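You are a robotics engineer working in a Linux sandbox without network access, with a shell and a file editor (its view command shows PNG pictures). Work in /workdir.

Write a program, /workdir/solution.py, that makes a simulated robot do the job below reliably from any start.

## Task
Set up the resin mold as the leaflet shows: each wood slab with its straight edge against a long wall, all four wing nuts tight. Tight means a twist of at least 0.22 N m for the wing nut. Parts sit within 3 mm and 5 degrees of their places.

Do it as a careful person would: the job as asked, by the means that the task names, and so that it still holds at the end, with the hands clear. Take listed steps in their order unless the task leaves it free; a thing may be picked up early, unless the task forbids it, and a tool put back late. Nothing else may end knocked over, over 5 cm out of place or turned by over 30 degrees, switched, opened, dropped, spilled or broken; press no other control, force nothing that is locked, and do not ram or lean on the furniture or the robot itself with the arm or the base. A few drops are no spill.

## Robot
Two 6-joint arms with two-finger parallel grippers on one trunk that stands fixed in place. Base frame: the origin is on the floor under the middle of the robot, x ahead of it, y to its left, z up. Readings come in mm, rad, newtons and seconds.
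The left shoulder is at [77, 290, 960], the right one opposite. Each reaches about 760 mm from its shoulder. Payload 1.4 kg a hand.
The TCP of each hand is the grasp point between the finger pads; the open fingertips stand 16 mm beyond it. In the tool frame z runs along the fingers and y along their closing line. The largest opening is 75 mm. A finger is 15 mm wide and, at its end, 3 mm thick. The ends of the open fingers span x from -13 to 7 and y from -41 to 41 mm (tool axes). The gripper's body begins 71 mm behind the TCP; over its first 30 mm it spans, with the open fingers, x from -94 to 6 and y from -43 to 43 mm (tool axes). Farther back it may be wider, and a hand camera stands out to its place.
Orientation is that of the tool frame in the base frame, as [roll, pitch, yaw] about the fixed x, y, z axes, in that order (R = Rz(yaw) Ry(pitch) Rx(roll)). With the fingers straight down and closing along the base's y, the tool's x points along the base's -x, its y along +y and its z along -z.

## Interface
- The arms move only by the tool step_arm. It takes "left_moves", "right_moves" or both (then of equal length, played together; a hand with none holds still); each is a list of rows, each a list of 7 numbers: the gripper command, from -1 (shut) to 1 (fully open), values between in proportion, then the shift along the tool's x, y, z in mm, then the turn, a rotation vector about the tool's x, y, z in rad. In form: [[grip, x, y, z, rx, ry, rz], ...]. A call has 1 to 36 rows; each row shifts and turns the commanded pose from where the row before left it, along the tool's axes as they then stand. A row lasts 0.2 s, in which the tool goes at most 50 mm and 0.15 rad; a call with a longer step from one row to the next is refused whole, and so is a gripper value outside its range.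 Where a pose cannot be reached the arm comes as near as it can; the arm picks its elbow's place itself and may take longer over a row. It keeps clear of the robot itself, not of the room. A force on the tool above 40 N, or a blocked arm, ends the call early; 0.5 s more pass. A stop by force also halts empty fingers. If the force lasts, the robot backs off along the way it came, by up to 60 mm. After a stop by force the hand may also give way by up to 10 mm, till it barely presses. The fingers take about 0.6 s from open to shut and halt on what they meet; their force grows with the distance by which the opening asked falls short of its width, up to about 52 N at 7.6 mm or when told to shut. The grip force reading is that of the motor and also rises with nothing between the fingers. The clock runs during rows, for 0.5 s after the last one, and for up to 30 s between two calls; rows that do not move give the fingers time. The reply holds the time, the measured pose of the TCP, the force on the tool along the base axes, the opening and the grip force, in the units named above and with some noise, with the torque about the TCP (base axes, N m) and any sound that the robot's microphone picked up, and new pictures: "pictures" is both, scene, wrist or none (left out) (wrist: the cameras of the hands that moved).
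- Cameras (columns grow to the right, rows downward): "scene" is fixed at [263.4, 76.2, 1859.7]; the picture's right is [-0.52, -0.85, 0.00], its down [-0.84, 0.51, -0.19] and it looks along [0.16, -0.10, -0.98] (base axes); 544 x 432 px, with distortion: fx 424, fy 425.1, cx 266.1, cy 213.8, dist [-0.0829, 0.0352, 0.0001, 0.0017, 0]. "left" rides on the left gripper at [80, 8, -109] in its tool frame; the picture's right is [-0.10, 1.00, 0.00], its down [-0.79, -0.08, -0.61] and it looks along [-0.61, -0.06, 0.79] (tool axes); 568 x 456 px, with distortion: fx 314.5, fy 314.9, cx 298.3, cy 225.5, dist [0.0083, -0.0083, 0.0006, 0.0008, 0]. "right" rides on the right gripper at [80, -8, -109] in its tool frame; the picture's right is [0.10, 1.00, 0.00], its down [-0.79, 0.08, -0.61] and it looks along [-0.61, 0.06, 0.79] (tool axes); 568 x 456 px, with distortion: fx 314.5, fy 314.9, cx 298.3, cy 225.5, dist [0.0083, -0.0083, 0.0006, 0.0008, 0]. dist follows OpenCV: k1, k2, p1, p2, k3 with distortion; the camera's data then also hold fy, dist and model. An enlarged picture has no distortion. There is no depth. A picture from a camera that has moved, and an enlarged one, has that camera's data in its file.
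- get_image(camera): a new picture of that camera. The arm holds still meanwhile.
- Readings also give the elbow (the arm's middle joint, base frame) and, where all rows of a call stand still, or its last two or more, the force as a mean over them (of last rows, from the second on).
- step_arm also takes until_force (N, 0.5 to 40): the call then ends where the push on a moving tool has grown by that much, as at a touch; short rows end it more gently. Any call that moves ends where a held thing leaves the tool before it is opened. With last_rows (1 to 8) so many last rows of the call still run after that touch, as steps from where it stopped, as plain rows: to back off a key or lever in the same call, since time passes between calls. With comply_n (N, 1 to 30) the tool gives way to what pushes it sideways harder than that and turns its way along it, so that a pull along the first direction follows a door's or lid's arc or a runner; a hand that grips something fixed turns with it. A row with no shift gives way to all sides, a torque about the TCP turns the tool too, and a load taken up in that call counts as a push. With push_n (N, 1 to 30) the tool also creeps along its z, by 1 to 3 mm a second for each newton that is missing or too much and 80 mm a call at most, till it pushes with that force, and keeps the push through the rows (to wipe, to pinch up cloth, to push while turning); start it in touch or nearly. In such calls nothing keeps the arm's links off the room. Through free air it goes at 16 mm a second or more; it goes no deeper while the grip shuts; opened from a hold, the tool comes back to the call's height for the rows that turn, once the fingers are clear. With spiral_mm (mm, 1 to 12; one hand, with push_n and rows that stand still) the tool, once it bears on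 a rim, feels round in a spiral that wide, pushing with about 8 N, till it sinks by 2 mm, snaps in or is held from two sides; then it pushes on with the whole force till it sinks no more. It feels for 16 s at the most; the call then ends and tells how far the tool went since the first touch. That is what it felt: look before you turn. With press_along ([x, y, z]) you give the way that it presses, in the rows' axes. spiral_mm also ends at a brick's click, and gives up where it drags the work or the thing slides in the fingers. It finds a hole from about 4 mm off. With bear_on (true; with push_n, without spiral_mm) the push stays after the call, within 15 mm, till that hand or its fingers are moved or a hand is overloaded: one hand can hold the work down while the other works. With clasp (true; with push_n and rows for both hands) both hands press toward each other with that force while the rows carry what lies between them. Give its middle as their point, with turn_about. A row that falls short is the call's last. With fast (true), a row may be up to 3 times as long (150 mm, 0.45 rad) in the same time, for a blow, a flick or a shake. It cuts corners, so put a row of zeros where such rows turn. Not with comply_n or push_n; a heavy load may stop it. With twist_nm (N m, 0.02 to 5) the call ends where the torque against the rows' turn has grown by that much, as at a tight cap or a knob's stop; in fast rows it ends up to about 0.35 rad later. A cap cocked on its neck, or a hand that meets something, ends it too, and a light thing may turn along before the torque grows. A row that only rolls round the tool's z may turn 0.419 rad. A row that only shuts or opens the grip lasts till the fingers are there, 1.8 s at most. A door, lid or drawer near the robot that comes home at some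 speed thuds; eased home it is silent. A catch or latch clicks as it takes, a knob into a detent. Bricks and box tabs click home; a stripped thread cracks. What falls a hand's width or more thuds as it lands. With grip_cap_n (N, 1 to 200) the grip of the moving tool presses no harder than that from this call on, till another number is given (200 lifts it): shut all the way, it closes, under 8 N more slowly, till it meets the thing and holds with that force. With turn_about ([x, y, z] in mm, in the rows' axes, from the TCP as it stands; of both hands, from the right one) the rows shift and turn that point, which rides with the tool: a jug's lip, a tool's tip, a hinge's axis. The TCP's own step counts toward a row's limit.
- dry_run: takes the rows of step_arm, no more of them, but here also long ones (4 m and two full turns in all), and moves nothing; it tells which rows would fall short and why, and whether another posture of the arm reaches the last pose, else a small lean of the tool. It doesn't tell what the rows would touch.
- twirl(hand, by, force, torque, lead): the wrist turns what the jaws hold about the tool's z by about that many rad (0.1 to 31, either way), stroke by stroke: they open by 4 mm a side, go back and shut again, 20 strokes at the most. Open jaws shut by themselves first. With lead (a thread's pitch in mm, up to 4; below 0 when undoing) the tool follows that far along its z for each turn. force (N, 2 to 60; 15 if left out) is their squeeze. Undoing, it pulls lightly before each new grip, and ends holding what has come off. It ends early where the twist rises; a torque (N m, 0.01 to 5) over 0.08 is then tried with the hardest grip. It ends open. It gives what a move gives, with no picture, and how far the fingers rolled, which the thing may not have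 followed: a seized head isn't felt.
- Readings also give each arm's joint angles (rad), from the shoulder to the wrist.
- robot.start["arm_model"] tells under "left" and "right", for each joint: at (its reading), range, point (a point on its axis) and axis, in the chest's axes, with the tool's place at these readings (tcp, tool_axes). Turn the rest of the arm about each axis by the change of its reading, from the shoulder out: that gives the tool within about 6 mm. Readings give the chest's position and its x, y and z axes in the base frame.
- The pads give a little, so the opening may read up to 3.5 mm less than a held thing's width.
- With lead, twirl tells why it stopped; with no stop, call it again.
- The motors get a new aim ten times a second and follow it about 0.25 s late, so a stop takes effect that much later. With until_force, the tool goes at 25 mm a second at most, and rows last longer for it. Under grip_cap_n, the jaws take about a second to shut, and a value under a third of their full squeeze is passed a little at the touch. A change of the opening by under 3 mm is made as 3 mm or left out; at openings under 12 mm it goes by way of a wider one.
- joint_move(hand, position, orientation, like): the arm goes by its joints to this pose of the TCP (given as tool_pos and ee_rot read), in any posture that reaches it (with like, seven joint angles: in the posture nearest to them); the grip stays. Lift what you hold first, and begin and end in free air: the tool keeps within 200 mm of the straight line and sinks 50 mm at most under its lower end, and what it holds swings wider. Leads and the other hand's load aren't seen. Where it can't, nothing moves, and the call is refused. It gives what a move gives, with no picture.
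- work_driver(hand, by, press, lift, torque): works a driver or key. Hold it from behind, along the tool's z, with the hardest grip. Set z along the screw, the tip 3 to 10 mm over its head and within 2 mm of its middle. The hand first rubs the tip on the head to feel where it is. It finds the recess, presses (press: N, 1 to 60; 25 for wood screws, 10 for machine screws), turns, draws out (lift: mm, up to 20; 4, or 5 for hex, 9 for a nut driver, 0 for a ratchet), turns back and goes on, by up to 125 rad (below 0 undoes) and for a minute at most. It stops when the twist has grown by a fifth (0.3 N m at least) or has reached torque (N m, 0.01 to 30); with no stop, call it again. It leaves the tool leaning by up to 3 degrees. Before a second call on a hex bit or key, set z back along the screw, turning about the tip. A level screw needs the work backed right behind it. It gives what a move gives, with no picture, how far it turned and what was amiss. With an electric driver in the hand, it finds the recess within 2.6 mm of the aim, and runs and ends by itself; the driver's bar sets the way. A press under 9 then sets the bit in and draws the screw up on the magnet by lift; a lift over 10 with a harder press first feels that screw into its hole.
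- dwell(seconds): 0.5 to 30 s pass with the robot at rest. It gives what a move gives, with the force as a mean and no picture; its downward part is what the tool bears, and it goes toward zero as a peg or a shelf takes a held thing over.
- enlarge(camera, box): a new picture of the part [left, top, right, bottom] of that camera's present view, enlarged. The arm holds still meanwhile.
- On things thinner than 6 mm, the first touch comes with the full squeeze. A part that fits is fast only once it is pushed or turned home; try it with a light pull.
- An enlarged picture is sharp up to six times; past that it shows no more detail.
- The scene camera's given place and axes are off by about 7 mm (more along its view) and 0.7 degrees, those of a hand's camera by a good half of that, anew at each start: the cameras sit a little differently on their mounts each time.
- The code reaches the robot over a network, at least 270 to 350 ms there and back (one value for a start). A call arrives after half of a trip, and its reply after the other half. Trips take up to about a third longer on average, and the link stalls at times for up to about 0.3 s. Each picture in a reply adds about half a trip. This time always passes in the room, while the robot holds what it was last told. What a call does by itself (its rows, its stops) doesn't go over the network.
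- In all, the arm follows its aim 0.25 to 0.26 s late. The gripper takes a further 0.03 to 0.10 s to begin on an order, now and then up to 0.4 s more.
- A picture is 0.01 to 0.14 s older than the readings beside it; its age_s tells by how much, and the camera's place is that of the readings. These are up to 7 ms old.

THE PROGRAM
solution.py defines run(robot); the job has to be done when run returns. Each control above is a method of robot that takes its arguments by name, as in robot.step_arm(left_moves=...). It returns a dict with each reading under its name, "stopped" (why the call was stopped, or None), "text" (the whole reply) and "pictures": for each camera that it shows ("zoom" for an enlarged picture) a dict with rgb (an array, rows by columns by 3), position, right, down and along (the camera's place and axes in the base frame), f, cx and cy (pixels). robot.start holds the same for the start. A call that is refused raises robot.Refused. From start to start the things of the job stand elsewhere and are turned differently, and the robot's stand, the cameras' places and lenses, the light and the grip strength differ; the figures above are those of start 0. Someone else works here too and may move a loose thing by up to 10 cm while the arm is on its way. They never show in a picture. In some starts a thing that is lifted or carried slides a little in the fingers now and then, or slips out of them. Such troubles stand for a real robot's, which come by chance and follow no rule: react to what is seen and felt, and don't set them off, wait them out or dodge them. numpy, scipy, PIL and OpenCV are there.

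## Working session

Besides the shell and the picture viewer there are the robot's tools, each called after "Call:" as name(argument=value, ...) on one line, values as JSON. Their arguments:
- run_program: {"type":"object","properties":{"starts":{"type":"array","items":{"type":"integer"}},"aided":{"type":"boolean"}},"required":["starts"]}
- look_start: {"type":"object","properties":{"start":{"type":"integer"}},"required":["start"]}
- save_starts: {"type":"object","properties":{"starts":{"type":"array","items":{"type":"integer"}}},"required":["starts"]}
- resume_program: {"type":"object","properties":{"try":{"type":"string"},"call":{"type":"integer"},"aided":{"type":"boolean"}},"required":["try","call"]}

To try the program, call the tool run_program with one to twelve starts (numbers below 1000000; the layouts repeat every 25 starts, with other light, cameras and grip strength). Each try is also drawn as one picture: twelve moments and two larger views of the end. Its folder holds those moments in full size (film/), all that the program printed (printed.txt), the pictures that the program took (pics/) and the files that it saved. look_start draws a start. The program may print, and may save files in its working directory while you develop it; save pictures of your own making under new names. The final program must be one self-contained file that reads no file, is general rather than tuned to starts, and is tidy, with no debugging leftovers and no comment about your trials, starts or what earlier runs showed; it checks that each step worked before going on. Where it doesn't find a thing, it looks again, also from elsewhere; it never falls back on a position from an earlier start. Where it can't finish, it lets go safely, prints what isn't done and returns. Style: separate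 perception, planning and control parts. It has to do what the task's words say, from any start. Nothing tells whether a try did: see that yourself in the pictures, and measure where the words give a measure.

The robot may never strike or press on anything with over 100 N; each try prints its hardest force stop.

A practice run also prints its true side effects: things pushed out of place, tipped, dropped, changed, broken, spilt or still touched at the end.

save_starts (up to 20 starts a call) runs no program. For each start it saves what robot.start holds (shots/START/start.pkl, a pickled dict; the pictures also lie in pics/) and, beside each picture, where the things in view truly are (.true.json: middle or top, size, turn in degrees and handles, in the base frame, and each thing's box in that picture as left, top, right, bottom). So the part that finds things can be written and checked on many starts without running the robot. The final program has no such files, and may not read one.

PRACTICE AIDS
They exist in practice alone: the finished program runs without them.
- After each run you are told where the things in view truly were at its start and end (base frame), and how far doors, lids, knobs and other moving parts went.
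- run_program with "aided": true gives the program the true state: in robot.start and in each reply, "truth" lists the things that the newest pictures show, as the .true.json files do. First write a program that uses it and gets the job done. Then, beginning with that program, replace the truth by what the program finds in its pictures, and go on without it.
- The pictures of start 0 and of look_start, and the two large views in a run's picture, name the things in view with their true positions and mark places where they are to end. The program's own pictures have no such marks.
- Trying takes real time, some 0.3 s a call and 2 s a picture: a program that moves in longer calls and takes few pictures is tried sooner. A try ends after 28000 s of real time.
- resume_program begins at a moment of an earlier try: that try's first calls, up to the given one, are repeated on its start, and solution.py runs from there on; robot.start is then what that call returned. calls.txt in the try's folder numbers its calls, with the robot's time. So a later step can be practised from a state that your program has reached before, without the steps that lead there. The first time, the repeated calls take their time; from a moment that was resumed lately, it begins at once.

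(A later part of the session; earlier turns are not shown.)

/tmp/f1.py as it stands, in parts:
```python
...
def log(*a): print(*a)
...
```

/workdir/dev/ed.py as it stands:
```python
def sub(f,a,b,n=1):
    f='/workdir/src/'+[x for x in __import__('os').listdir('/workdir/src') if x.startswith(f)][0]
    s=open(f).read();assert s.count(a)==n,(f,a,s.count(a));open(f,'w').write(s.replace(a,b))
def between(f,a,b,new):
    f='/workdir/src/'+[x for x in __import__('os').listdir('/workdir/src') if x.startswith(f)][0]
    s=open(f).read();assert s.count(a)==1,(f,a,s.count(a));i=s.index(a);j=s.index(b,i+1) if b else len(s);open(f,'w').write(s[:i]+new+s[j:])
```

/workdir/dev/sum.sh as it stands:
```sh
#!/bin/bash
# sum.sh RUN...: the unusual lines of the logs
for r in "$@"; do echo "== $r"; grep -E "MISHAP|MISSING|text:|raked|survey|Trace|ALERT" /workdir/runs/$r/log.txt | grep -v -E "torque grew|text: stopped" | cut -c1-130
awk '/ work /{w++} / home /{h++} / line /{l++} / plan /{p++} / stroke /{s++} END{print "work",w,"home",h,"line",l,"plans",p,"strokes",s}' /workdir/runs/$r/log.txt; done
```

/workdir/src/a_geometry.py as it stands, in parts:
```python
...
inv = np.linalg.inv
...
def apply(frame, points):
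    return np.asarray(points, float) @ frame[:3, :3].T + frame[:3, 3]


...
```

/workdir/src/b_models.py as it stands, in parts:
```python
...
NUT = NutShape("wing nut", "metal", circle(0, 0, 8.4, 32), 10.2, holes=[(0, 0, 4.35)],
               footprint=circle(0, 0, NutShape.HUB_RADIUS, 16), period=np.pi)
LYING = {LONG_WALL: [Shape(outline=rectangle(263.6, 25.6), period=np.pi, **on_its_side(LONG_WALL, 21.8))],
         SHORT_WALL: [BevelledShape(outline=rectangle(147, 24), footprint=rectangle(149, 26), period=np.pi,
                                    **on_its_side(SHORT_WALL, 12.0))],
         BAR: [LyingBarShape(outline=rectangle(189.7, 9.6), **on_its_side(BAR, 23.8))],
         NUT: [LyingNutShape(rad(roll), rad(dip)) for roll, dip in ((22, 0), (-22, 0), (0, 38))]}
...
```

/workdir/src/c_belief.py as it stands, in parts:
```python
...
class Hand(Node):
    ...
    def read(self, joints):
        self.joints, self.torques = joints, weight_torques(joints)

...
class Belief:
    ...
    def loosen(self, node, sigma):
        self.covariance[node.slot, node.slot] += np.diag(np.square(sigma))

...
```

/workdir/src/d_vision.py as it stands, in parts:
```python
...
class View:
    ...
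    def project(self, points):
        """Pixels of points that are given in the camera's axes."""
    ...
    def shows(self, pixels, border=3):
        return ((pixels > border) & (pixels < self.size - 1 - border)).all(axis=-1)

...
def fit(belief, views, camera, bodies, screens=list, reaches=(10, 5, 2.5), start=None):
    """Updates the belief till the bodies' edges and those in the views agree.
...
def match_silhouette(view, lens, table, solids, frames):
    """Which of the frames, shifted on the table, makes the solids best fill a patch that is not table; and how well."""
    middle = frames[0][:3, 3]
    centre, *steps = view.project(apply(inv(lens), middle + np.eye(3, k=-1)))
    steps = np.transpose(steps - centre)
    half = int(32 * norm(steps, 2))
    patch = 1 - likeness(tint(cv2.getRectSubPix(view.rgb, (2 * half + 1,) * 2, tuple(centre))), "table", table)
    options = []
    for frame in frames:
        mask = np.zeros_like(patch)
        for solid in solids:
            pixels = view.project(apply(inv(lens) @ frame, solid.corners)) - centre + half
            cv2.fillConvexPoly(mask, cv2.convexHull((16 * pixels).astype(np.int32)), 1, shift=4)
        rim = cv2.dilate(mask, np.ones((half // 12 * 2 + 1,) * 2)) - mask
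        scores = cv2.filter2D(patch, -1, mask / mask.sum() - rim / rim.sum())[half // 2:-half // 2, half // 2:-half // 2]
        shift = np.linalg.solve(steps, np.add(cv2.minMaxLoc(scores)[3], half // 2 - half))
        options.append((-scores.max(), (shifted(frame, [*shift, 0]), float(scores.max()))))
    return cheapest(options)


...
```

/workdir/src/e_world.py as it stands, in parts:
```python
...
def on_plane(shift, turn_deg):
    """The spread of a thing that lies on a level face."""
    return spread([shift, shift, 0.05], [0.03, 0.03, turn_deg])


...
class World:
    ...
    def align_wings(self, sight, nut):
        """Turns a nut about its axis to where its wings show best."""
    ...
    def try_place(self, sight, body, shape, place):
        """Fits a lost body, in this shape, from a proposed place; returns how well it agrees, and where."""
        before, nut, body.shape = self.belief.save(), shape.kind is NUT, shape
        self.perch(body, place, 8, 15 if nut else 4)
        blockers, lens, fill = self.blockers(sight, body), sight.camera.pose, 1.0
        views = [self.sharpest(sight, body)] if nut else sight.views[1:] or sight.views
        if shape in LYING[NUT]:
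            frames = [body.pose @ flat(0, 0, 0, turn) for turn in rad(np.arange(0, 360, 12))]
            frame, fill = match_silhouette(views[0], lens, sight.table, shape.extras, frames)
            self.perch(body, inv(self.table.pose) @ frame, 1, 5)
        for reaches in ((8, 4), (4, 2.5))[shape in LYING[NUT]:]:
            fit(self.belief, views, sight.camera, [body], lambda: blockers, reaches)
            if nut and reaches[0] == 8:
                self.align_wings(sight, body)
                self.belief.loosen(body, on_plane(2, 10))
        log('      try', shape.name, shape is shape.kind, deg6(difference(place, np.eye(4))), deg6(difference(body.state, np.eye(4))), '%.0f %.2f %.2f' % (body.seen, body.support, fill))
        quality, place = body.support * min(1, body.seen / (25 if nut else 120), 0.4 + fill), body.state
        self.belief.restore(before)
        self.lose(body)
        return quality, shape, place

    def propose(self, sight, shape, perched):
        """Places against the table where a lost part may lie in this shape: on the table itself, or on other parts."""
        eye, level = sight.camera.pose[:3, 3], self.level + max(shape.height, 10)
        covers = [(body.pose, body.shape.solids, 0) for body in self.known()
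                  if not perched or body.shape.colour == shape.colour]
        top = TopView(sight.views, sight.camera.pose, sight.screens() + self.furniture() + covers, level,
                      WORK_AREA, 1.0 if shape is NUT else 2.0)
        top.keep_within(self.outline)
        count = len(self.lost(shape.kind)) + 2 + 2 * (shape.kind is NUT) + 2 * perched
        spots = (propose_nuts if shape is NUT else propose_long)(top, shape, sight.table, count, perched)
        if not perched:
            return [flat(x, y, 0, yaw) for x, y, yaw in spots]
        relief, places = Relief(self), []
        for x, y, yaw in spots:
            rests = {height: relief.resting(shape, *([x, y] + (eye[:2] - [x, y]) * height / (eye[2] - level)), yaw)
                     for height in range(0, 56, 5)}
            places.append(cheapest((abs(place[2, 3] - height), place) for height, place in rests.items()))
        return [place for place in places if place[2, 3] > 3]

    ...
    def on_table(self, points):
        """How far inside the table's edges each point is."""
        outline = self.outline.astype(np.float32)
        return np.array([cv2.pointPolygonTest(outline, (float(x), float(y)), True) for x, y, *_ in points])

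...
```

```bash
cd /workdir && python - <<'EOF'
exec(open('dev/ed.py').read())
sub('d_','''    centre, *steps = view.project(apply(inv(lens), middle + np.eye(3, k=-1)))
    steps = np.transpose(steps - centre)
''','''    centre, *steps = view.project(apply(inv(lens), middle + np.eye(3, k=-1)))
    if not view.shows(centre):
        return frames[0], 0.0
    steps = np.transpose(steps - centre)
''')
EOF
cat dev/core.py dev/mk.py; for a in "024_start13 -1" "024_start5 -4" "024_start0 -1" "024_start3 -1"; do echo "=== $a"; python /tmp/f1.py $a 2>&1 | sed -n '/^----/,$p' | grep -v -E "try.* 0\.[0-4][0-9] [01]\.[0-9]+$" | cut -c1-200; done
```

```text
import sys,glob,time
for f in sorted(glob.glob('/workdir/src/[a-z]_*.py')): exec(compile(open(f).read(),f,'exec'))
np.set_printoptions(precision=2,suppress=True,linewidth=200)
sys.path.insert(0,'/workdir/dev')
from data import *
exec(open('/workdir/dev/draw.py').read())
def true_poses(s):
    out=[];T=truth(s)
    if not any(t['name']=='mold base' for t in T):
        T.append(dict(name='mold base',centre=[570,{3:100,15:50}.get(s%25,0),0],yaw=-90))
    for t in T:
        sh,off={'mold base':(BASE,0),'long mold wall':(LONG_WALL,0),'short mold wall':(SHORT_WALL,90),'walnut slab':(WALNUT,0),'maple slab':(MAPLE,0),'clamp bar':(BAR,90),'wing nut':(NUT,0)}.get(t['name'],(None,0))
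        if sh: out.append((sh,flat(*t['centre'][:2],0,rad(t['yaw']+off))))
    return out
import sys,glob
src=''.join(open(f).read() for f in sorted(glob.glob('/workdir/src/[a-z]_*.py')))
for f in sys.argv[1:]: src+='\n'+open('/workdir/dev/'+f).read()
open('/workdir/solution.py','w').write(src.rstrip()+'\n');compile(src,'s','exec')
=== 024_start13 -1
----
      try long wall True [430. 370.   0.   0.   0.   0.] [430.6 371.    0.   -0.   -0.    0.6] 207 1.00 1.00
      try long wall True [430. 370.   0.   0.   0. 180.] [ 430.6  371.     0.     0.    -0.  -179.4] 207 0.91 1.00
      try long wall False [430. 370.   0.   0.   0.   0.] [431.7 369.4   0.   -0.   -0.    0.5] 178 0.50 1.00
      try long wall False [482. 580.   0.   0.   0. 171.] [483.1 580.8   0.   -0.   -0.  172.3] 180 1.00 1.00
      try long wall False [346. 116.   0.   0.   0.  87.] [346.8 116.    0.   -0.   -0.   86.2] 181 0.54 1.00
      try long wall False [378. 140.   0.   0.   0. 120.] [378.9 139.3   0.   -0.   -0.  120.3] 185 0.51 1.00
   found long wall False 1.00 [483.1 580.8   0.   -0.   -0.  172.3] False
   found long wall True 1.00 [430.6 371.    0.   -0.   -0.    0.6] False
      try short wall True [336.  72.   0.   0.   0.  87.] [335.   71.8  -0.   -0.   -0.   86.2] 141 0.63 1.00
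      try short wall False [346.  70.   0.   0.   0.  87.] [346.3  68.5  -0.   -0.   -0.   86.3] 148 0.96 1.00
      try short wall False [356. 182.   0.   0.   0. 120.] [356.3 181.6   0.   -0.   -0.  120.3] 155 0.75 1.00
   found short wall False 0.96 [346.3  68.5  -0.   -0.   -0.   86.3] False
   found short wall False 0.75 [356.3 181.6   0.   -0.   -0.  120.3] False
      try maple slab True [ 542. -100.    0.    0.    0.    3.] [542.9 -97.2   0.   -0.   -0.    4.4] 142 1.00 1.00
      try maple slab True [ 542. -100.    0.   -0.   -0. -177.]/workdir/src/d_vision.py:340: RuntimeWarning: invalid value encountered in divide
  scores = cv2.filter2D(patch, -1, mask / mask.sum() - rim / rim.sum())[half // 2:-half // 2, half // 2:-half // 2]
 [ 543.2 -101.4    0.     0.     0.  -175.7] 142 0.57 1.00
   found maple slab True 1.00 [542.9 -97.2   0.   -0.   -0.    4.4] False
      try walnut slab True [522. -12.   0.   0.   0.   0.] [525.7 -11.1   0.   -0.   -0.   -0.3] 143 0.96 1.00
      try walnut slab True [522. -12.   0.   0.   0. 180.] [ 525.7  -14.8    0.     0.     0.  -179.3] 143 0.56 1.00
   found walnut slab True 0.96 [525.7 -11.1   0.   -0.   -0.   -0.3] False
      try clamp bar True [464. 612.   0.   0.   0. 171.] [464.8 609.8  -0.    0.    0.  171.5] 109 1.00 1.00
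      try clamp bar True [630. 758.   0.   0.   0.   0.] [629.9 758.6   0.   -0.   -0.    0.2] 36 0.76 1.00
      try clamp bar True [480. 758.   0.   0.   0.   0.] [479.6 758.1  -0.    0.   -0.    0.2] 114 0.54 1.00
      try clamp bar True [406. 558.   0.   0.   0.   0.] [406.3 556.5   0.   -0.   -0.   -0.1] 146 0.65 1.00
      try clamp bar False [404. 560.   0.   0.   0. 177.] [404.6 560.3   0.    0.   -0.  178.4] 137 0.89 1.00
      try clamp bar False [404. 560.   0.   0.   0.  -3.] [404.5 560.4  -0.    0.    0.   -1.6] 149 0.98 1.00
      try clamp bar False [464. 616.   0.   0.   0. 171.] [463.9 615.   -0.    0.    0.  171.5] 143 0.53 1.00
      try clamp bar False [672. 750.   0.   0.   0. 180.] [ 672.   749.6   -0.     0.     0.  -179.7] 16 0.84 1.00
      try clamp bar False [496. 750.   0.   0.   0. 180.] [ 492.4  749.    -0.     0.     0.  -179.8] 116 0.50 1.00
      try clamp bar False [417.1 158.7  14.7   0.    0.   90. ] [416.4 160.5  14.6  -0.8   0.1  90.2] 160 0.51 1.00
      try clamp bar False [417.1 158.7  14.7   0.    0.  -90. ] [420.4 160.5  14.9   7.4  -8.1 -89.6] 174 0.51 1.00
      try clamp bar False [506.6  72.   14.7   0.    0.    0. ] [511.1  72.   15.5   1.9  -5.6   1.2] 142 0.50 1.00
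   found clamp bar False 0.98 [404.5 560.4  -0.    0.    0.   -1.6] False
   found clamp bar True 0.91 [464.8 609.8  -0.    0.    0.  171.5] False
      try wing nut True [ 477. -221.    0.    0.    0.    0.] [ 477.3 -221.1    0.    -0.    -0.    87.5] 62 0.96 1.00
      try wing nut True [ 570. -253.    0.    0.    0.    0.] [ 570.1 -253.3    0.    -0.     0.    62.5] 63 0.99 1.00
      try wing nut True [ 377. -187.    0.    0.    0.    0.] [ 378.2 -185.8   -0.     0.     0.   130.2] 59 0.56 1.00
      try wing nut True [ 281. -296.    0.    0.    0.    0.] [ 280.5 -296.9    0.     0.     0.    90.1] 61 0.64 1.00
      try wing nut True [ 280. -131.    0.    0.    0.    0.] [ 279.7 -132.6   -0.    -0.    -0.    90.4] 61 0.59 1.00
      try wing nut True [ 281. -282.    0.    0.    0.    0.] [ 280.5 -283.1    0.    -0.    -0.    90.3] 61 0.56 1.00
      try wing nut True [425.3 145.6  65.    0.    0.    0. ] [425.  145.8  65.    0.    0.6 166.8] 62 0.57 1.00
      try wing nut True [429.  262.8  65.    0.    0.    0. ] [426.8 262.3  64.8  -0.3  -0.7  -1.1] 62 0.55 1.00
      try wing nut True [588.2 145.2  65.    0.    0.    0. ] [587.8 145.   64.9  -0.2  -0.3  -4. ] 60 0.62 1.00
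      try wing nut True [612.9 264.   14.7   0.    0.    0. ] [610.5 263.9  14.4   0.4   0.6  90.2] 41 0.56 1.00
      try wing nut False [ 378. -192.    0.    0.    0.    0.] [ 379.4 -191.4   -0.    -0.     0.    11.3] 77 0.92 0.62
      try wing nut False [ 478. -224.    0.    0.    0.    0.] [ 480.7 -217.8    0.    -0.     0.     1.5] 76 0.57 0.41
Traceback (most recent call last):
  File "/tmp/f1.py", line 22, in <module>
    W.discover(s,least=.6);W.refine(s);print(time.time()-t,[b.shape.name for b in W.lost()])
    ~~~~~~~~~~^^^^^^^^^^^^
  File "/workdir/src/e_world.py", line 251, in discover
    trials += [self.try_place(sight, lost[0], shape, place @ flat(0, 0, 0, turn)) for place in places for turn in turns]
               ~~~~~~~~~~~~~~^^^^^^^^^^^^^^^^^^^^^^^^^^^^^^^^^^^^^^^^^^^^^^^^^^^^
  File "/workdir/src/e_world.py", line 197, in try_place
    frame, fill = match_silhouette(views[0], lens, sight.table, shape.extras, frames)
    ^^^^^^^^^^^
TypeError: cannot unpack non-iterable NoneType object
=== 024_start5 -4
----
      try long wall True [506. 412.   0.   0.   0. 174.] [506.8 412.2  -0.    0.   -0.  175.8] 198 0.57 1.00
      try long wall True [522. 376.   0.   0.   0. 174.] [522.  378.2   0.    0.   -0.  173.9] 197 0.91 1.00
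      try long wall True [522. 376.   0.   0.   0.  -6.] [522.  378.2   0.    0.    0.   -6.1] 197 1.00 1.00
      try long wall False [508. 412.   0.   0.   0. 177.] [508.1 411.1   0.   -0.   -0.  175.9] 169 0.99 1.00
      try long wall False [434. 354.   0.   0.   0.  93.] [436.1 354.2   0.   -0.   -0.   91.8] 181 0.58 1.00
      try long wall False [524. 376.   0.   0.   0. 174.] [523.2 377.2   0.   -0.    0.  173.9] 168 0.53 1.00
   found long wall True 1.00 [522.  378.2   0.    0.    0.   -6.1] False
   found long wall False 0.99 [508.1 411.1   0.   -0.   -0.  175.9] False
      try short wall True [416. 144.   0.   0.   0.  99.] [416.4 144.9   0.   -0.   -0.   99.4] 151 1.00 1.00
      try short wall True [430. 292.   0.   0.   0.  93.] [428.9 295.   -0.   -0.   -0.   91.8] 144 0.58 1.00
      try short wall False [440. 294.   0.   0.   0.  90.] [441.4 298.1  -0.   -0.   -0.   91.8] 151 0.71 1.00
   found short wall True 1.00 [416.4 144.9   0.   -0.   -0.   99.4] False
   found short wall False 0.71 [441.4 298.1  -0.   -0.   -0.   91.8] False
      try/workdir/src/d_vision.py:340: RuntimeWarning: invalid value encountered in divide
  scores = cv2.filter2D(patch, -1, mask / mask.sum() - rim / rim.sum())[half // 2:-half // 2, half // 2:-half // 2]
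 maple slab True [ 554. -192.    0.    0.    0.  174.] [ 554.7 -193.9    0.    -0.    -0.   175.9] 143 0.58 1.00
      try maple slab True [ 554. -192.    0.    0.    0.   -6.] [ 554.9 -189.6    0.    -0.    -0.    -3.3] 143 1.00 1.00
   found maple slab True 1.00 [ 554.9 -189.6    0.    -0.    -0.    -3.3] False
      try walnut slab True [504. -52.   0.   0.   0. 171.] [505.6 -55.   -0.    0.    0.  171.2] 146 1.00 1.00
      try walnut slab True [504. -52.   0.   0.   0.  -9.] [506.2 -50.4  -0.    0.    0.   -9.3] 146 0.52 1.00
   found walnut slab True 1.00 [505.6 -55.   -0.    0.    0.  171.2] False
      try clamp bar True [524. 590.   0.   0.   0. 126.] [523.5 589.7  -0.    0.    0.  126.8] 158 1.00 1.00
      try clamp bar True [802. 696.   0.   0.   0.   0.] [800.9 694.6  -0.    0.    0.   -0.8] 59 0.80 1.00
      try clamp bar True [642. 698.   0.   0.   0.   0.] [641.8 696.9  -0.    0.    0.   -0.9] 26 0.93 1.00
      try clamp bar True [472.9 102.   14.7   0.    0.   90. ] [473.7 101.2  14.9   0.9  -0.1  89.3] 159 0.53 1.00
      try clamp bar False [494. 538.   0.   0.   0. 138.] [493.8 537.7  -0.    0.   -0.  138.1] 145 1.00 1.00
      try clamp bar False [494. 538.   0.   0.   0. -42.] [493.8 537.7  -0.    0.    0.  -41.9] 154 0.85 1.00
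      try clamp bar False [526. 592.   0.   0.   0. 126.] [526.7 591.7  -0.   -0.    0.  126.8] 145 0.51 1.00
      try clamp bar False [516. 584.   0.   0.   0. -54.] [515.5 583.5  -0.   -0.   -0.  -53.2] 154 0.55 1.00
      try clamp bar False [740. 686.   0.   0.   0.   0.] [740.1 685.9  -0.    0.    0.   -0.8] 100 0.50 1.00
      try clamp bar False [740. 686.   0.   0.   0. 180.] [740.1 685.9  -0.    0.   -0.  179.2] 74 0.67 1.00
      try clamp bar False [466.6 100.   11.4  -5.4  -5.4 -89.9] [471.6  99.5  11.8   6.7 -14.2 -91.3] 156 0.52 1.00
      try clamp bar False [558.  274.2  14.7   0.    0.  180. ] [562.1 271.   15.1  -8.2  16.6 177. ] 137 0.52 1.00
      try clamp bar False [651.  185.2  14.7   0.    0.   90. ] [652.6 183.9  14.9   0.4  -1.   89.6] 131 0.52 1.00
   found clamp bar True 1.00 [523.5 589.7  -0.    0.    0.  126.8] False
   found clamp bar False 1.00 [493.8 537.7  -0.    0.   -0.  138.1] False
      try wing nut True [ 356. -243.    0.    0.    0.    0.] [ 355.5 -242.9   -0.    -0.    -0.    63.9] 65 0.99 1.00
      try wing nut True [ 592. -281.    0.    0.    0.    0.] [ 592.3 -281.3    0.    -0.    -0.   126.8] 59 0.85 1.00
      try wing nut True [ 524. -289.    0.    0.    0.    0.] [ 524.1 -288.4   -0.    -0.    -0.    83.8] 64 0.91 1.00
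      try wing nut True [ 399. -205.    0.    0.    0.    0.] [ 399.  -204.1   -0.     0.     0.    17.5] 65 0.64 1.00
      try wing nut True [ 385. -211.    0.    0.    0.    0.] [ 386.6 -209.4   -0.    -0.     0.   133.8] 61 0.63 1.00
      try wing nut True [ 381. -194.    0.    0.    0.    0.] [ 384.6 -195.9    0.     0.     0.   101.2] 63 0.50 1.00
      try wing nut True [ 321. -352.    0.    0.    0.    0.] [ 320.6 -353.2   -0.    -0.    -0.    89.6] 65 0.55 1.00
      try wing nut True [661.7  82.1  14.7   0.    0.    0. ] [660.4  80.9  14.6  -0.2  -0.3  86. ] 16 0.71 1.00
      try wing nut True [664.7 204.7  14.7   0.    0.    0. ] [661.5 203.6  14.3  -0.8   1.5  87.7] 44 0.56 1.00
      try wing nut True [634.   82.6  14.7   0.    0.    0. ] [633.5  81.7  14.6   0.2  -0.1  21.3] 19 0.78 1.00
Traceback (most recent call last):
  File "/tmp/f1.py", line 22, in <module>
    W.discover(s,least=.6);W.refine(s);print(time.time()-t,[b.shape.name for b in W.lost()])
    ~~~~~~~~~~^^^^^^^^^^^^
  File "/workdir/src/e_world.py", line 251, in discover
    trials += [self.try_place(sight, lost[0], shape, place @ flat(0, 0, 0, turn)) for place in places for turn in turns]
               ~~~~~~~~~~~~~~^^^^^^^^^^^^^^^^^^^^^^^^^^^^^^^^^^^^^^^^^^^^^^^^^^^^
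  File "/workdir/src/e_world.py", line 197, in try_place
    frame, fill = match_silhouette(views[0], lens, sight.table, shape.extras, frames)
    ^^^^^^^^^^^
TypeError: cannot unpack non-iterable NoneType object
=== 024_start0 -1
----
      try long wall True [558. 198.   0.   0.   0.   3.] [555.9 198.7  -0.   -0.   -0.    1.5] 213 1.00 1.00
      try long wall True [ 558.  198.    0.   -0.   -0. -177.] [ 555.9  198.7   -0.     0.    -0.  -178.5] 214 0.91 1.00
      try long wall True [700. 284.   0.   0.   0.   3.] [701.6 285.3  -0.   -0.    0.    1.5] 202 1.00 1.00
      try long wall True [ 700.  284.    0.   -0.   -0. -177.] [ 701.6  285.3   -0.    -0.    -0.  -178.6] 202 0.91 1.00
      try long wall False [558. 198.   0.   0.   0.   3.] [557.  197.2   0.   -0.   -0.    1.5] 179 0.50 1.00
      try long wall False [702. 284.   0.   0.   0.   3.] [703.  284.    0.    0.   -0.    1.4] 173 0.94 1.00
      try long wall False [ 434. -230.    0.    0.    0.   81.] [ 435.7 -230.6   -0.     0.     0.    82.1] 170 0.56 1.00
   found long wall True 1.00 [701.6 285.3  -0.   -0.    0.    1.5] False
   found long wall True 1.00 [555.9 198.7  -0.   -0.   -0.    1.5] False
      try short wall True [422. 136.   0.   0.   0. 102.] [421.6 136.9  -0.   -0.   -0.  101.4] 96 1.00 1.00
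      try short wall True [ 436. -170.    0.    0.    0.   81.] [ 435.4 -170.3    0.     0.     0.    82.1] 132 0.59 1.00
      try short wall False [ 444. -176.    0.    0.    0.   81.] [ 445.  -176.1   -0.    -0.    -0.    82.1] 143 1.00 1.00
      try short wall False [420. 138.   0.   0.   0. 102.] [416.8 136.3   0.    0.   -0.  101.6] 104 0.66 1.00
   found short wall False 1.00 [ 445.  -176.1   -0.    -0.    -0.    82.1] False
   found short wall True 0.80 [421.6 136.9  -0.   -0.   -0.  101.4] False
      try maple slab True [ 506. -312.    0.    0.    0.  177.] [ 505.6 -314.5    0.    -0.    -0.   178.8] 144 0.52 1.00
      try maple slab True [ 506. -312.    0.    0.    0.   -3.] [ 505.7 -310.4    0.    -0.    -0.    -1.4] 144 1.00 1.00
   found maple slab True 1.00 [ 505.7 -310.4    0.    -0.    -0.    -1.4] False
      try walnut slab True [ 578. -194.    0.    0.    0.  177.] [ 580.4 -196.4    0.     0.    -0.   177.3] 143 0.53 1.00
      try walnut slab True [ 578. -194.    0.    0.    0.   -3.] [ 580.6 -192.8   -0.     0.     0.    -4.7] 142 1.00 1.00
   found walnut slab True 1.00 [ 580.6 -192.8   -0.     0.     0.    -4.7] False
      try clamp bar True [466. 350.   0.   0.   0. 174.] [466.1 349.7  -0.    0.    0.  172.6] 157 1.00 1.00
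      try clamp bar True [568. 428.   0.   0.   0. 168.] [569.5 427.4  -0.    0.    0.  167. ] 154 1.00 1.00
      try clamp bar True [782. 556.   0.   0.   0.   0.] [780.2 556.   -0.    0.   -0.    0.2] 47 0.61 1.00
      try clamp bar False [570. 432.   0.   0.   0. 168.] [569.5 432.1  -0.    0.    0.  167. ] 142 0.55 1.00
      try clamp bar False [464. 342.   0.   0.   0.  -6.] [464.2 341.4  -0.    0.    0.   -7.4] 150 0.52 1.00
      try clamp bar False [568. 418.   0.   0.   0. -12.] [566.5 418.5  -0.    0.    0.  -13.1] 149 0.51 1.00
      try clamp bar False [466. 354.   0.   0.   0. 174.] [465.9 355.   -0.    0.    0.  172.6] 146 0.54 1.00
      try clamp bar False [ 563.8 -129.1   14.8    0.     0.     0. ] [ 567.5 -128.4   15.8    0.7   -6.5    1.6] 148 0.50 1.00
      try clamp bar False [473.1 -40.3  14.8   0.    0.  -90. ] [474.3 -39.4  14.6   1.9  -2.5 -89.8] 161 0.50 1.00
   found clamp bar True 1.00 [466.1 349.7  -0.    0.    0.  172.6] False
   found clamp bar True 1.00 [569.5 427.4  -0.    0.    0.  167. ] False
      try wing nut True [ 382. -451.    0.    0.    0.    0.] [ 381.7 -451.    -0.    -0.     0.    -5.6] 63 0.97 1.00
      try wing nut True [ 446. -427.    0.    0.    0.    0.] [ 446.3 -426.7   -0.    -0.    -0.    68.7] 61 0.98 1.00
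      try wing nut True [ 429. -445.    0.    0.    0.    0.] [ 429.1 -445.1   -0.     0.    -0.    78.3] 60 0.94 1.00
      try wing nut True [ 729. -268.    0.    0.    0.    0.] [ 728.9 -267.4   -0.     0.    -0.   105.1] 59 0.76 1.00
      try wing nut True [ 734. -282.    0.    0.    0.    0.] [ 733.9 -282.1   -0.    -0.     0.   112. ] 58 0.58 1.00
      try wing nut True [ 334. -283.    0.    0.    0.    0.] [ 334.1 -282.4   -0.    -0.    -0.   103.6] 24 0.79 1.00
      try wing nut True [ 428. -431.    0.    0.    0.    0.] [ 428.3 -431.4    0.    -0.    -0.    61.9] 62 0.71 1.00
      try wing nut True [645.2  62.   65.    0.    0.    0. ] [643.2  62.3  64.8  -0.6  -1.1 165.2] 61 0.51 1.00
      try wing nut True [641.9 -54.9  14.8   0.    0.    0. ] [649.9 -56.9  15.4   1.2   0.1  91.5] 53 0.52 1.00
      try wing nut False [ 438. -436.    0.    0.    0.  135.] [ 433.1 -436.7   -0.    -0.     0.   122.9] 78 0.70 0.41
      try wing nut False [ 730. -272.    0.    0.    0.    0.] [ 729.7 -270.3    0.     0.     0.    -0.9] 72 0.81 0.50
      try wing nut False [ 384. -450.    0.    0.    0.   90.] [ 382.7 -454.7    0.    -0.     0.   -77.5] 77 0.70 0.41
      try wing nut False [ 438. -436.    0.    0.    0.  135.] [ 437.9 -431.6    0.     0.    -0.   134.9] 77 0.59 0.42
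      try wing nut False [ 730. -272.    0.    0.    0.    0.] [ 730.3 -273.7   -0.     0.     0.     0.1] 76 0.88 0.65
      try wing nut False [ 384. -450.    0.    0.    0.   90.] [ 378.4 -454.5   -0.     0.     0.  -112.8] 76 0.75 0.40
      try wing nut False [ 438. -436.    0.    0.    0.  135.] [ 429.3 -445.7    0.     0.     0.   -80. ] 69 0.68 0.42
      try wing nut False [ 730. -272.    0.    0.    0.    0.] [ 732.4 -274.9   -0.    -0.    -0.    11.3] 72 0.77 0.53
      try wing nut False [ 384. -450.    0.    0.    0.   90.] [ 381.1 -452.2   -0.     0.    -0.   -91. ] 70 0.78 0.47
   found wing nut True 0.98 [ 446.3 -426.7   -0.    -0.    -0.    68.7] False
   found wing nut True 0.97 [ 381.7 -451.    -0.    -0.     0.    -5.6] False
   found wing nut True 0.94 [ 429.1 -445.1   -0.     0.    -0.    78.3] False
   found wing nut False 0.88 [ 730.3 -273.7   -0.     0.     0.     0.1] False
38.61043119430542 []
mold base True [572.2   1.2 739.1] -90.0 442 1.00
long wall True [555.9 198.7 739.1] 2.0 296 1.00
long wall True [701.6 285.3 739.1] 1.0 282 1.00
short wall True [421.3 137.7 739.1] 101.0 137 1.00
short wall False [ 444.9 -176.2  739.1] 82.0 202 1.00
maple slab True [ 505.7 -310.3  739.1] -1.0 204 1.00
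walnut slab True [ 580.7 -192.8  739.1] -5.0 202 0.99
clamp bar True [569.6 427.3 739.1] 167.0 218 1.00
clamp bar True [466.2 349.7 739.1] 173.0 222 1.00
wing nut False [ 730.1 -273.7  739.1] 0.0 108 0.96
wing nut True [ 429.2 -445.1  739.1] 78.0 82 0.90
wing nut True [ 381.8 -450.8  739.1] -6.0 89 0.94
wing nut True [ 446.3 -426.7  739.1] 69.0 85 0.88
=== 024_start3 -1
----
      try long wall True [514. 314.   0.   0.   0.   0.] [516.  314.6   0.    0.   -0.    0.7] 209 1.00 1.00
      try long wall True [514. 314.   0.   0.   0. 180.] [ 516.   314.6    0.     0.     0.  -179.3] 208 0.91 1.00
      try long wall False [516. 314.   0.   0.   0.   0.] [517.1 313.6   0.    0.   -0.    0.7] 180 0.56 1.00
      try long wall False [588. 380.   0.   0.   0.   6.] [589.3 381.1   0.    0.   -0.    7.5] 159 0.98 1.00
      try long wall False [ 470. -150.    0.    0.    0.  141.] [ 472.1 -150.8   -0.    -0.     0.   141.4] 166 0.59 1.00
   found long wall True 1.00 [516.  314.6   0.    0.   -0.    0.7] False
   found long wall False 0.98 [589.3 381.1   0.    0.   -0.    7.5] False
      try short wall True [420. 166.   0.   0.   0.  66.] [420.1 167.4  -0.   -0.   -0.   67.4] 142 0.98 1.00
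      try short wall True [ 432. -110.    0.    0.    0.  141.] [ 434.1 -112.3    0.     0.    -0.   141.4] 95 0.51 1.00
      try short wall False [ 432. -118.    0.    0.    0.  141.] [ 432.6 -118.2   -0.    -0.    -0.   141.4] 107 0.85 1.00
   found short wall True 0.98 [420.1 167.4  -0.   -0.   -0.   67.4] False
   found short wall False/workdir/src/d_vision.py:340: RuntimeWarning: invalid value encountered in divide
  scores = cv2.filter2D(patch, -1, mask / mask.sum() - rim / rim.sum())[half // 2:-half // 2, half // 2:-half // 2]
 0.76 [ 432.6 -118.2   -0.    -0.    -0.   141.4] False
      try maple slab True [ 482. -184.    0.    0.    0.    0.] [ 482.4 -180.4    0.    -0.    -0.     2.5] 147 0.96 1.00
   found maple slab True 0.96 [ 482.4 -180.4    0.    -0.    -0.     2.5] False
      try walnut slab True [ 576. -108.    0.    0.    0.    0.] [ 576.4 -106.7    0.    -0.    -0.     0.8] 139 0.84 1.00
      try walnut slab True [ 576. -108.    0.    0.    0.  180.] [ 576.5 -110.5    0.     0.     0.  -179.2] 139 0.55 1.00
   found walnut slab True 0.84 [ 576.4 -106.7    0.    -0.    -0.     0.8] False
      try clamp bar True [566. 570.   0.   0.   0.  21.] [564.9 569.5  -0.   -0.    0.   20.3] 143 1.00 1.00
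      try clamp bar True [502. 410.   0.   0.   0.  12.] [500.7 408.6   0.    0.   -0.   11.6] 148 1.00 1.00
      try clamp bar False [ 558.  574.    0.   -0.   -0. -159.] [ 560.3  573.3   -0.    -0.    -0.  -159.7] 133 0.52 1.00
      try clamp bar False [566. 560.   0.   0.   0.  21.] [565.2 560.2  -0.   -0.    0.   20.3] 138 0.50 1.00
      try clamp bar False [ 566.  560.    0.   -0.   -0. -159.] [ 565.3  560.3    0.     0.     0.  -159.7] 132 0.56 1.00
      try clamp bar False [ 494.  414.    0.   -0.   -0. -168.] [ 497.   413.5   -0.    -0.    -0.  -168.4] 143 0.52 1.00
      try clamp bar False [474.2  56.1  14.7   0.    0.  -90. ] [478.4  56.8  15.   13.  -12.2 -89.3] 156 0.54 1.00
      try clamp bar False [563.4 -32.5  14.7   0.    0.    0. ] [564.8 -33.   15.    0.7  -3.8   0.4] 139 0.50 1.00
   found clamp bar True 1.00 [564.9 569.5  -0.   -0.    0.   20.3] False
   found clamp bar True 1.00 [500.7 408.6   0.    0.   -0.   11.6] False
      try wing nut True [ 704. -242.    0.    0.    0.    0.] [ 703.6 -242.    -0.     0.    -0.    82.8] 62 0.85 1.00
      try wing nut True [ 497. -315.    0.    0.    0.    0.] [ 496.8 -314.8    0.    -0.     0.    40.4] 63 0.97 1.00
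      try wing nut True [ 531. -294.    0.    0.    0.    0.] [ 528.2 -294.7   -0.     0.    -0.    51. ] 61 0.68 1.00
      try wing nut True [336. 410.   0.   0.   0.   0.] [335.5 411.1  -0.   -0.   -0.   91.3] 67 0.54 1.00
      try wing nut True [ 335. -265.    0.    0.    0.    0.] [ 335.4 -264.7   -0.    -0.     0.    85.2] 64 0.61 1.00
      try wing nut True [668.7 161.2  14.7   0.    0.    0. ] [665.1 161.1  14.2   0.4  -1.2  85.1] 45 0.55 1.00
Traceback (most recent call last):
  File "/tmp/f1.py", line 22, in <module>
    W.discover(s,least=.6);W.refine(s);print(time.time()-t,[b.shape.name for b in W.lost()])
    ~~~~~~~~~~^^^^^^^^^^^^
  File "/workdir/src/e_world.py", line 251, in discover
    trials += [self.try_place(sight, lost[0], shape, place @ flat(0, 0, 0, turn)) for place in places for turn in turns]
               ~~~~~~~~~~~~~~^^^^^^^^^^^^^^^^^^^^^^^^^^^^^^^^^^^^^^^^^^^^^^^^^^^^
  File "/workdir/src/e_world.py", line 197, in try_place
    frame, fill = match_silhouette(views[0], lens, sight.table, shape.extras, frames)
    ^^^^^^^^^^^
TypeError: cannot unpack non-iterable NoneType object
```

```bash
cd /workdir && python - <<'EOF'
exec(open('dev/ed.py').read())
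sub('d_','np.ones((half // 12 * 2 + 1,) * 2)','np.ones((max(1, half // 12) * 2 + 1,) * 2)')
between('e_',"        for reaches in ((8, 4), (4, 2.5))[shape in LYING[NUT]:]:","        log('      try'",'''        else:
            fit(self.belief, views, sight.camera, [body], lambda: blockers, (8, 4))
            self.belief.loosen(body, on_plane(2, 10) if nut else on_plane(4, 2))
        if shape is NUT:
            self.align_wings(sight, body)
        fit(self.belief, views, sight.camera, [body], lambda: blockers, (4, 2.5) if nut else (6, 4, 2.5))
''')
sub('e_','''        spots = (propose_nuts if shape is NUT else propose_long)(top, shape, sight.table, count, perched)
''','''        spots = (propose_nuts if shape is NUT else propose_long)(top, shape, sight.table, count, perched)
        spots = [spot for spot in spots if self.on_table([spot])[0] > 8]
''')
EOF
for a in "024_start13 -1" "024_start5 -4" "024_start0 -1" "024_start3 -1"; do echo "=== $a"; python /tmp/f1.py $a 2>&1 | sed -n '/^----/,$p' | grep -v -E "  try " | grep -E "False|^[0-9]|Error" | grep -v "True [01]"| cut -c1-200; done
```

```text
=== 024_start13 -1
   found long wall False 1.00 [483.1 580.8   0.   -0.   -0.  172.3] False
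   found short wall False 0.93 [346.4  68.5  -0.   -0.   -0.   86.3] False
   found short wall False 0.74 [356.4 181.7   0.   -0.   -0.  120.3] False
   found clamp bar False 0.98 [404.5 560.4  -0.    0.    0.   -1.6] False
   found wing nut False 0.92 [ 379.4 -191.4   -0.    -0.     0.    11.3] False
   found wing nut False 0.67 [ 571.3 -254.7   -0.     0.    -0.   -25.4] True
   found wing nut False 0.64 [ 381.4 -190.    -0.    -0.     0.    -0.1] False
40.87809228897095 []
long wall False [482.8 581.3 739.4] 172.0 248 1.00
short wall False [366.5 163.8 739.4] 120.0 205 0.99
short wall False [345.7  68.9 739.4] 86.0 207 1.00
clamp bar False [404.1 560.9 739.4] -2.0 208 1.00
wing nut False [ 381.4 -190.   739.4] -0.0 0 0.00
wing nut False [ 379.  -190.6  739.4] 11.0 60 0.97
=== 024_start5 -4
   found long wall False 0.99 [508.1 411.1   0.   -0.   -0.  175.9] False
   found short wall False 0.70 [441.5 298.2  -0.   -0.   -0.   91.8] False
   found clamp bar False 1.00 [493.8 537.7  -0.    0.    0.  138.1] False
   found wing nut False 0.88 [ 394.9 -205.9   -0.     0.     0.    64.1] False
32.674861907958984 []
long wall False [508.1 411.1 740.5] 176.0 229 1.00
short wall False [441.1 298.2 740.5] 92.0 204 1.00
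clamp bar False [493.7 537.8 740.5] 138.0 196 0.97
wing nut False [ 394.9 -206.4  740.5] 64.0 103 0.92
=== 024_start0 -1
   found short wall False 1.00 [ 445.2 -175.6    0.    -0.    -0.    82.1] False
   found wing nut False 0.88 [ 730.3 -273.7   -0.     0.     0.     0.1] False
36.04233431816101 []
short wall False [ 444.9 -176.2  739.1] 82.0 202 1.00
wing nut False [ 730.1 -273.7  739.1] 0.0 108 0.95
=== 024_start3 -1
   found long wall False 0.98 [589.2 381.1   0.    0.   -0.    7.5] False
   found short wall False 0.76 [ 432.6 -118.2   -0.    -0.    -0.   141.4] False
33.61734747886658 ['wing nut']
long wall False [589.4 381.1 739.4] 7.0 217 1.00
short wall False [ 430.2 -116.4  739.4] 141.0 127 0.94
```

```bash
cd /workdir && grep -h " shut " runs/02[2-4]*/log.txt | awk '{k=int($4+0.5); d=$3-$4; n[k]++; if(!(k in lo)||d<lo[k])lo[k]=d; if(!(k in hi)||d>hi[k])hi[k]=d} END{for(k in n) print k,n[k],lo[k],hi[k]}' | sort -n | tr '\n' ';'; echo; grep -h " mounted " runs/02[2-3]*/log.txt | awk '{k=$3; a[k]=a[k]" "$NF"/"int($(NF-1))} END{for(k in a) print k,a[k]}'; bash dev/sum.sh 023_start37 023_start38 023_start41 | cut -c1-110 | uniq -f1 | head -60
```

```text
12 45 -1.1 -0.7;18 77 -17.8 19.3;22 27 -0.3 0;24 20 -0.3 -0.1;44 9 -0.9 -0.4;48 11 -1.5 0.1;
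walnut  1.0/164 1.0/225 0.9/158 1.0/223 0.5/225 1.0/220 0.4/200
maple  1.0/146 1.0/205 1.0/147 1.0/191 1.0/196 1.0/183 1.0/189
short  1.0/178 1.0/84 1.0/129 0.9/90 1.0/92 0.9/174 0.9/164 1.0/87 1.0/173 1.0/177 1.0/84 1.0/173 1.0/160 1.0/81 0.7/152
long  1.0/211 1.0/231 1.0/194 1.0/190 1.0/212 0.9/216 1.0/229 1.0/213 1.0/191 1.0/189 1.0/189 1.0/186 1.0/171 1.0/164 1.0/221 1.0/222
clamp  1.0/161 1.0/170 1.0/168 1.0/190 1.0/170 1.0/157 1.0/188 1.0/171 1.0/175 1.0/165 1.0/185 1.0/168 1.0/203 1.0/200
== 023_start37
  8 survey lost []
190 MISHAP the wing nut is out of reach
211    text: right hand out of reach, approached as far as the arm can: row 3 (row 3: joint 4 at its end (1 is
211 MISHAP the wing nut is out of reach
212    text: right hand out of reach, approached as far as the arm can: row 1 (row 1: joint 4 at its end (1 is
214    text: right hand out of reach, approached as far as the arm can: row 2 (row 2: joint 4 at its end (1 is
work 14 home 8 line 10 plans 11 strokes 
== 023_start38
  8 survey lost []
 49 MISHAP the left arm was stopped: stopped in row 5 (left hand): the held thing left the tool; the commanded
 49   ALERT dropped short wall [372.2 275.5 772.1]
 95 survey lost []
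 95 MISHAP the short wall is out of reach
work 3 home 3 line 5 plans 5 strokes 
== 023_start41
  9 survey lost ['walnut slab']
161    text: heard: thud
161 MISHAP the right arm was stopped: stopped in row 11 (right hand): the held thing left the tool; the comman
161   ALERT dropped maple slab [ 458.6 -197.3  847.3]
170 survey lost []
217   raked [-107.1  -69.3    0. ] 1.0
248   MISSING ['wing nut']
248 MISHAP the wing nut is not where it was
521 MISHAP the left arm was stopped: stopped in row 9 (left hand): the arm was blocked; the commanded pose is 
525 MISHAP the clamp bar is not where it was
535 MISHAP the left arm was stopped: stopped in row 9 (left hand): the arm was blocked; the commanded pose is 
549 MISHAP the clamp bar is not where it was
559 MISHAP the left arm was stopped: stopped in row 9 (left hand): the arm was blocked; the commanded pose is 
572 MISHAP the clamp bar is not where it was
work 18 home 8 line 30 plans 22 strokes 52
```

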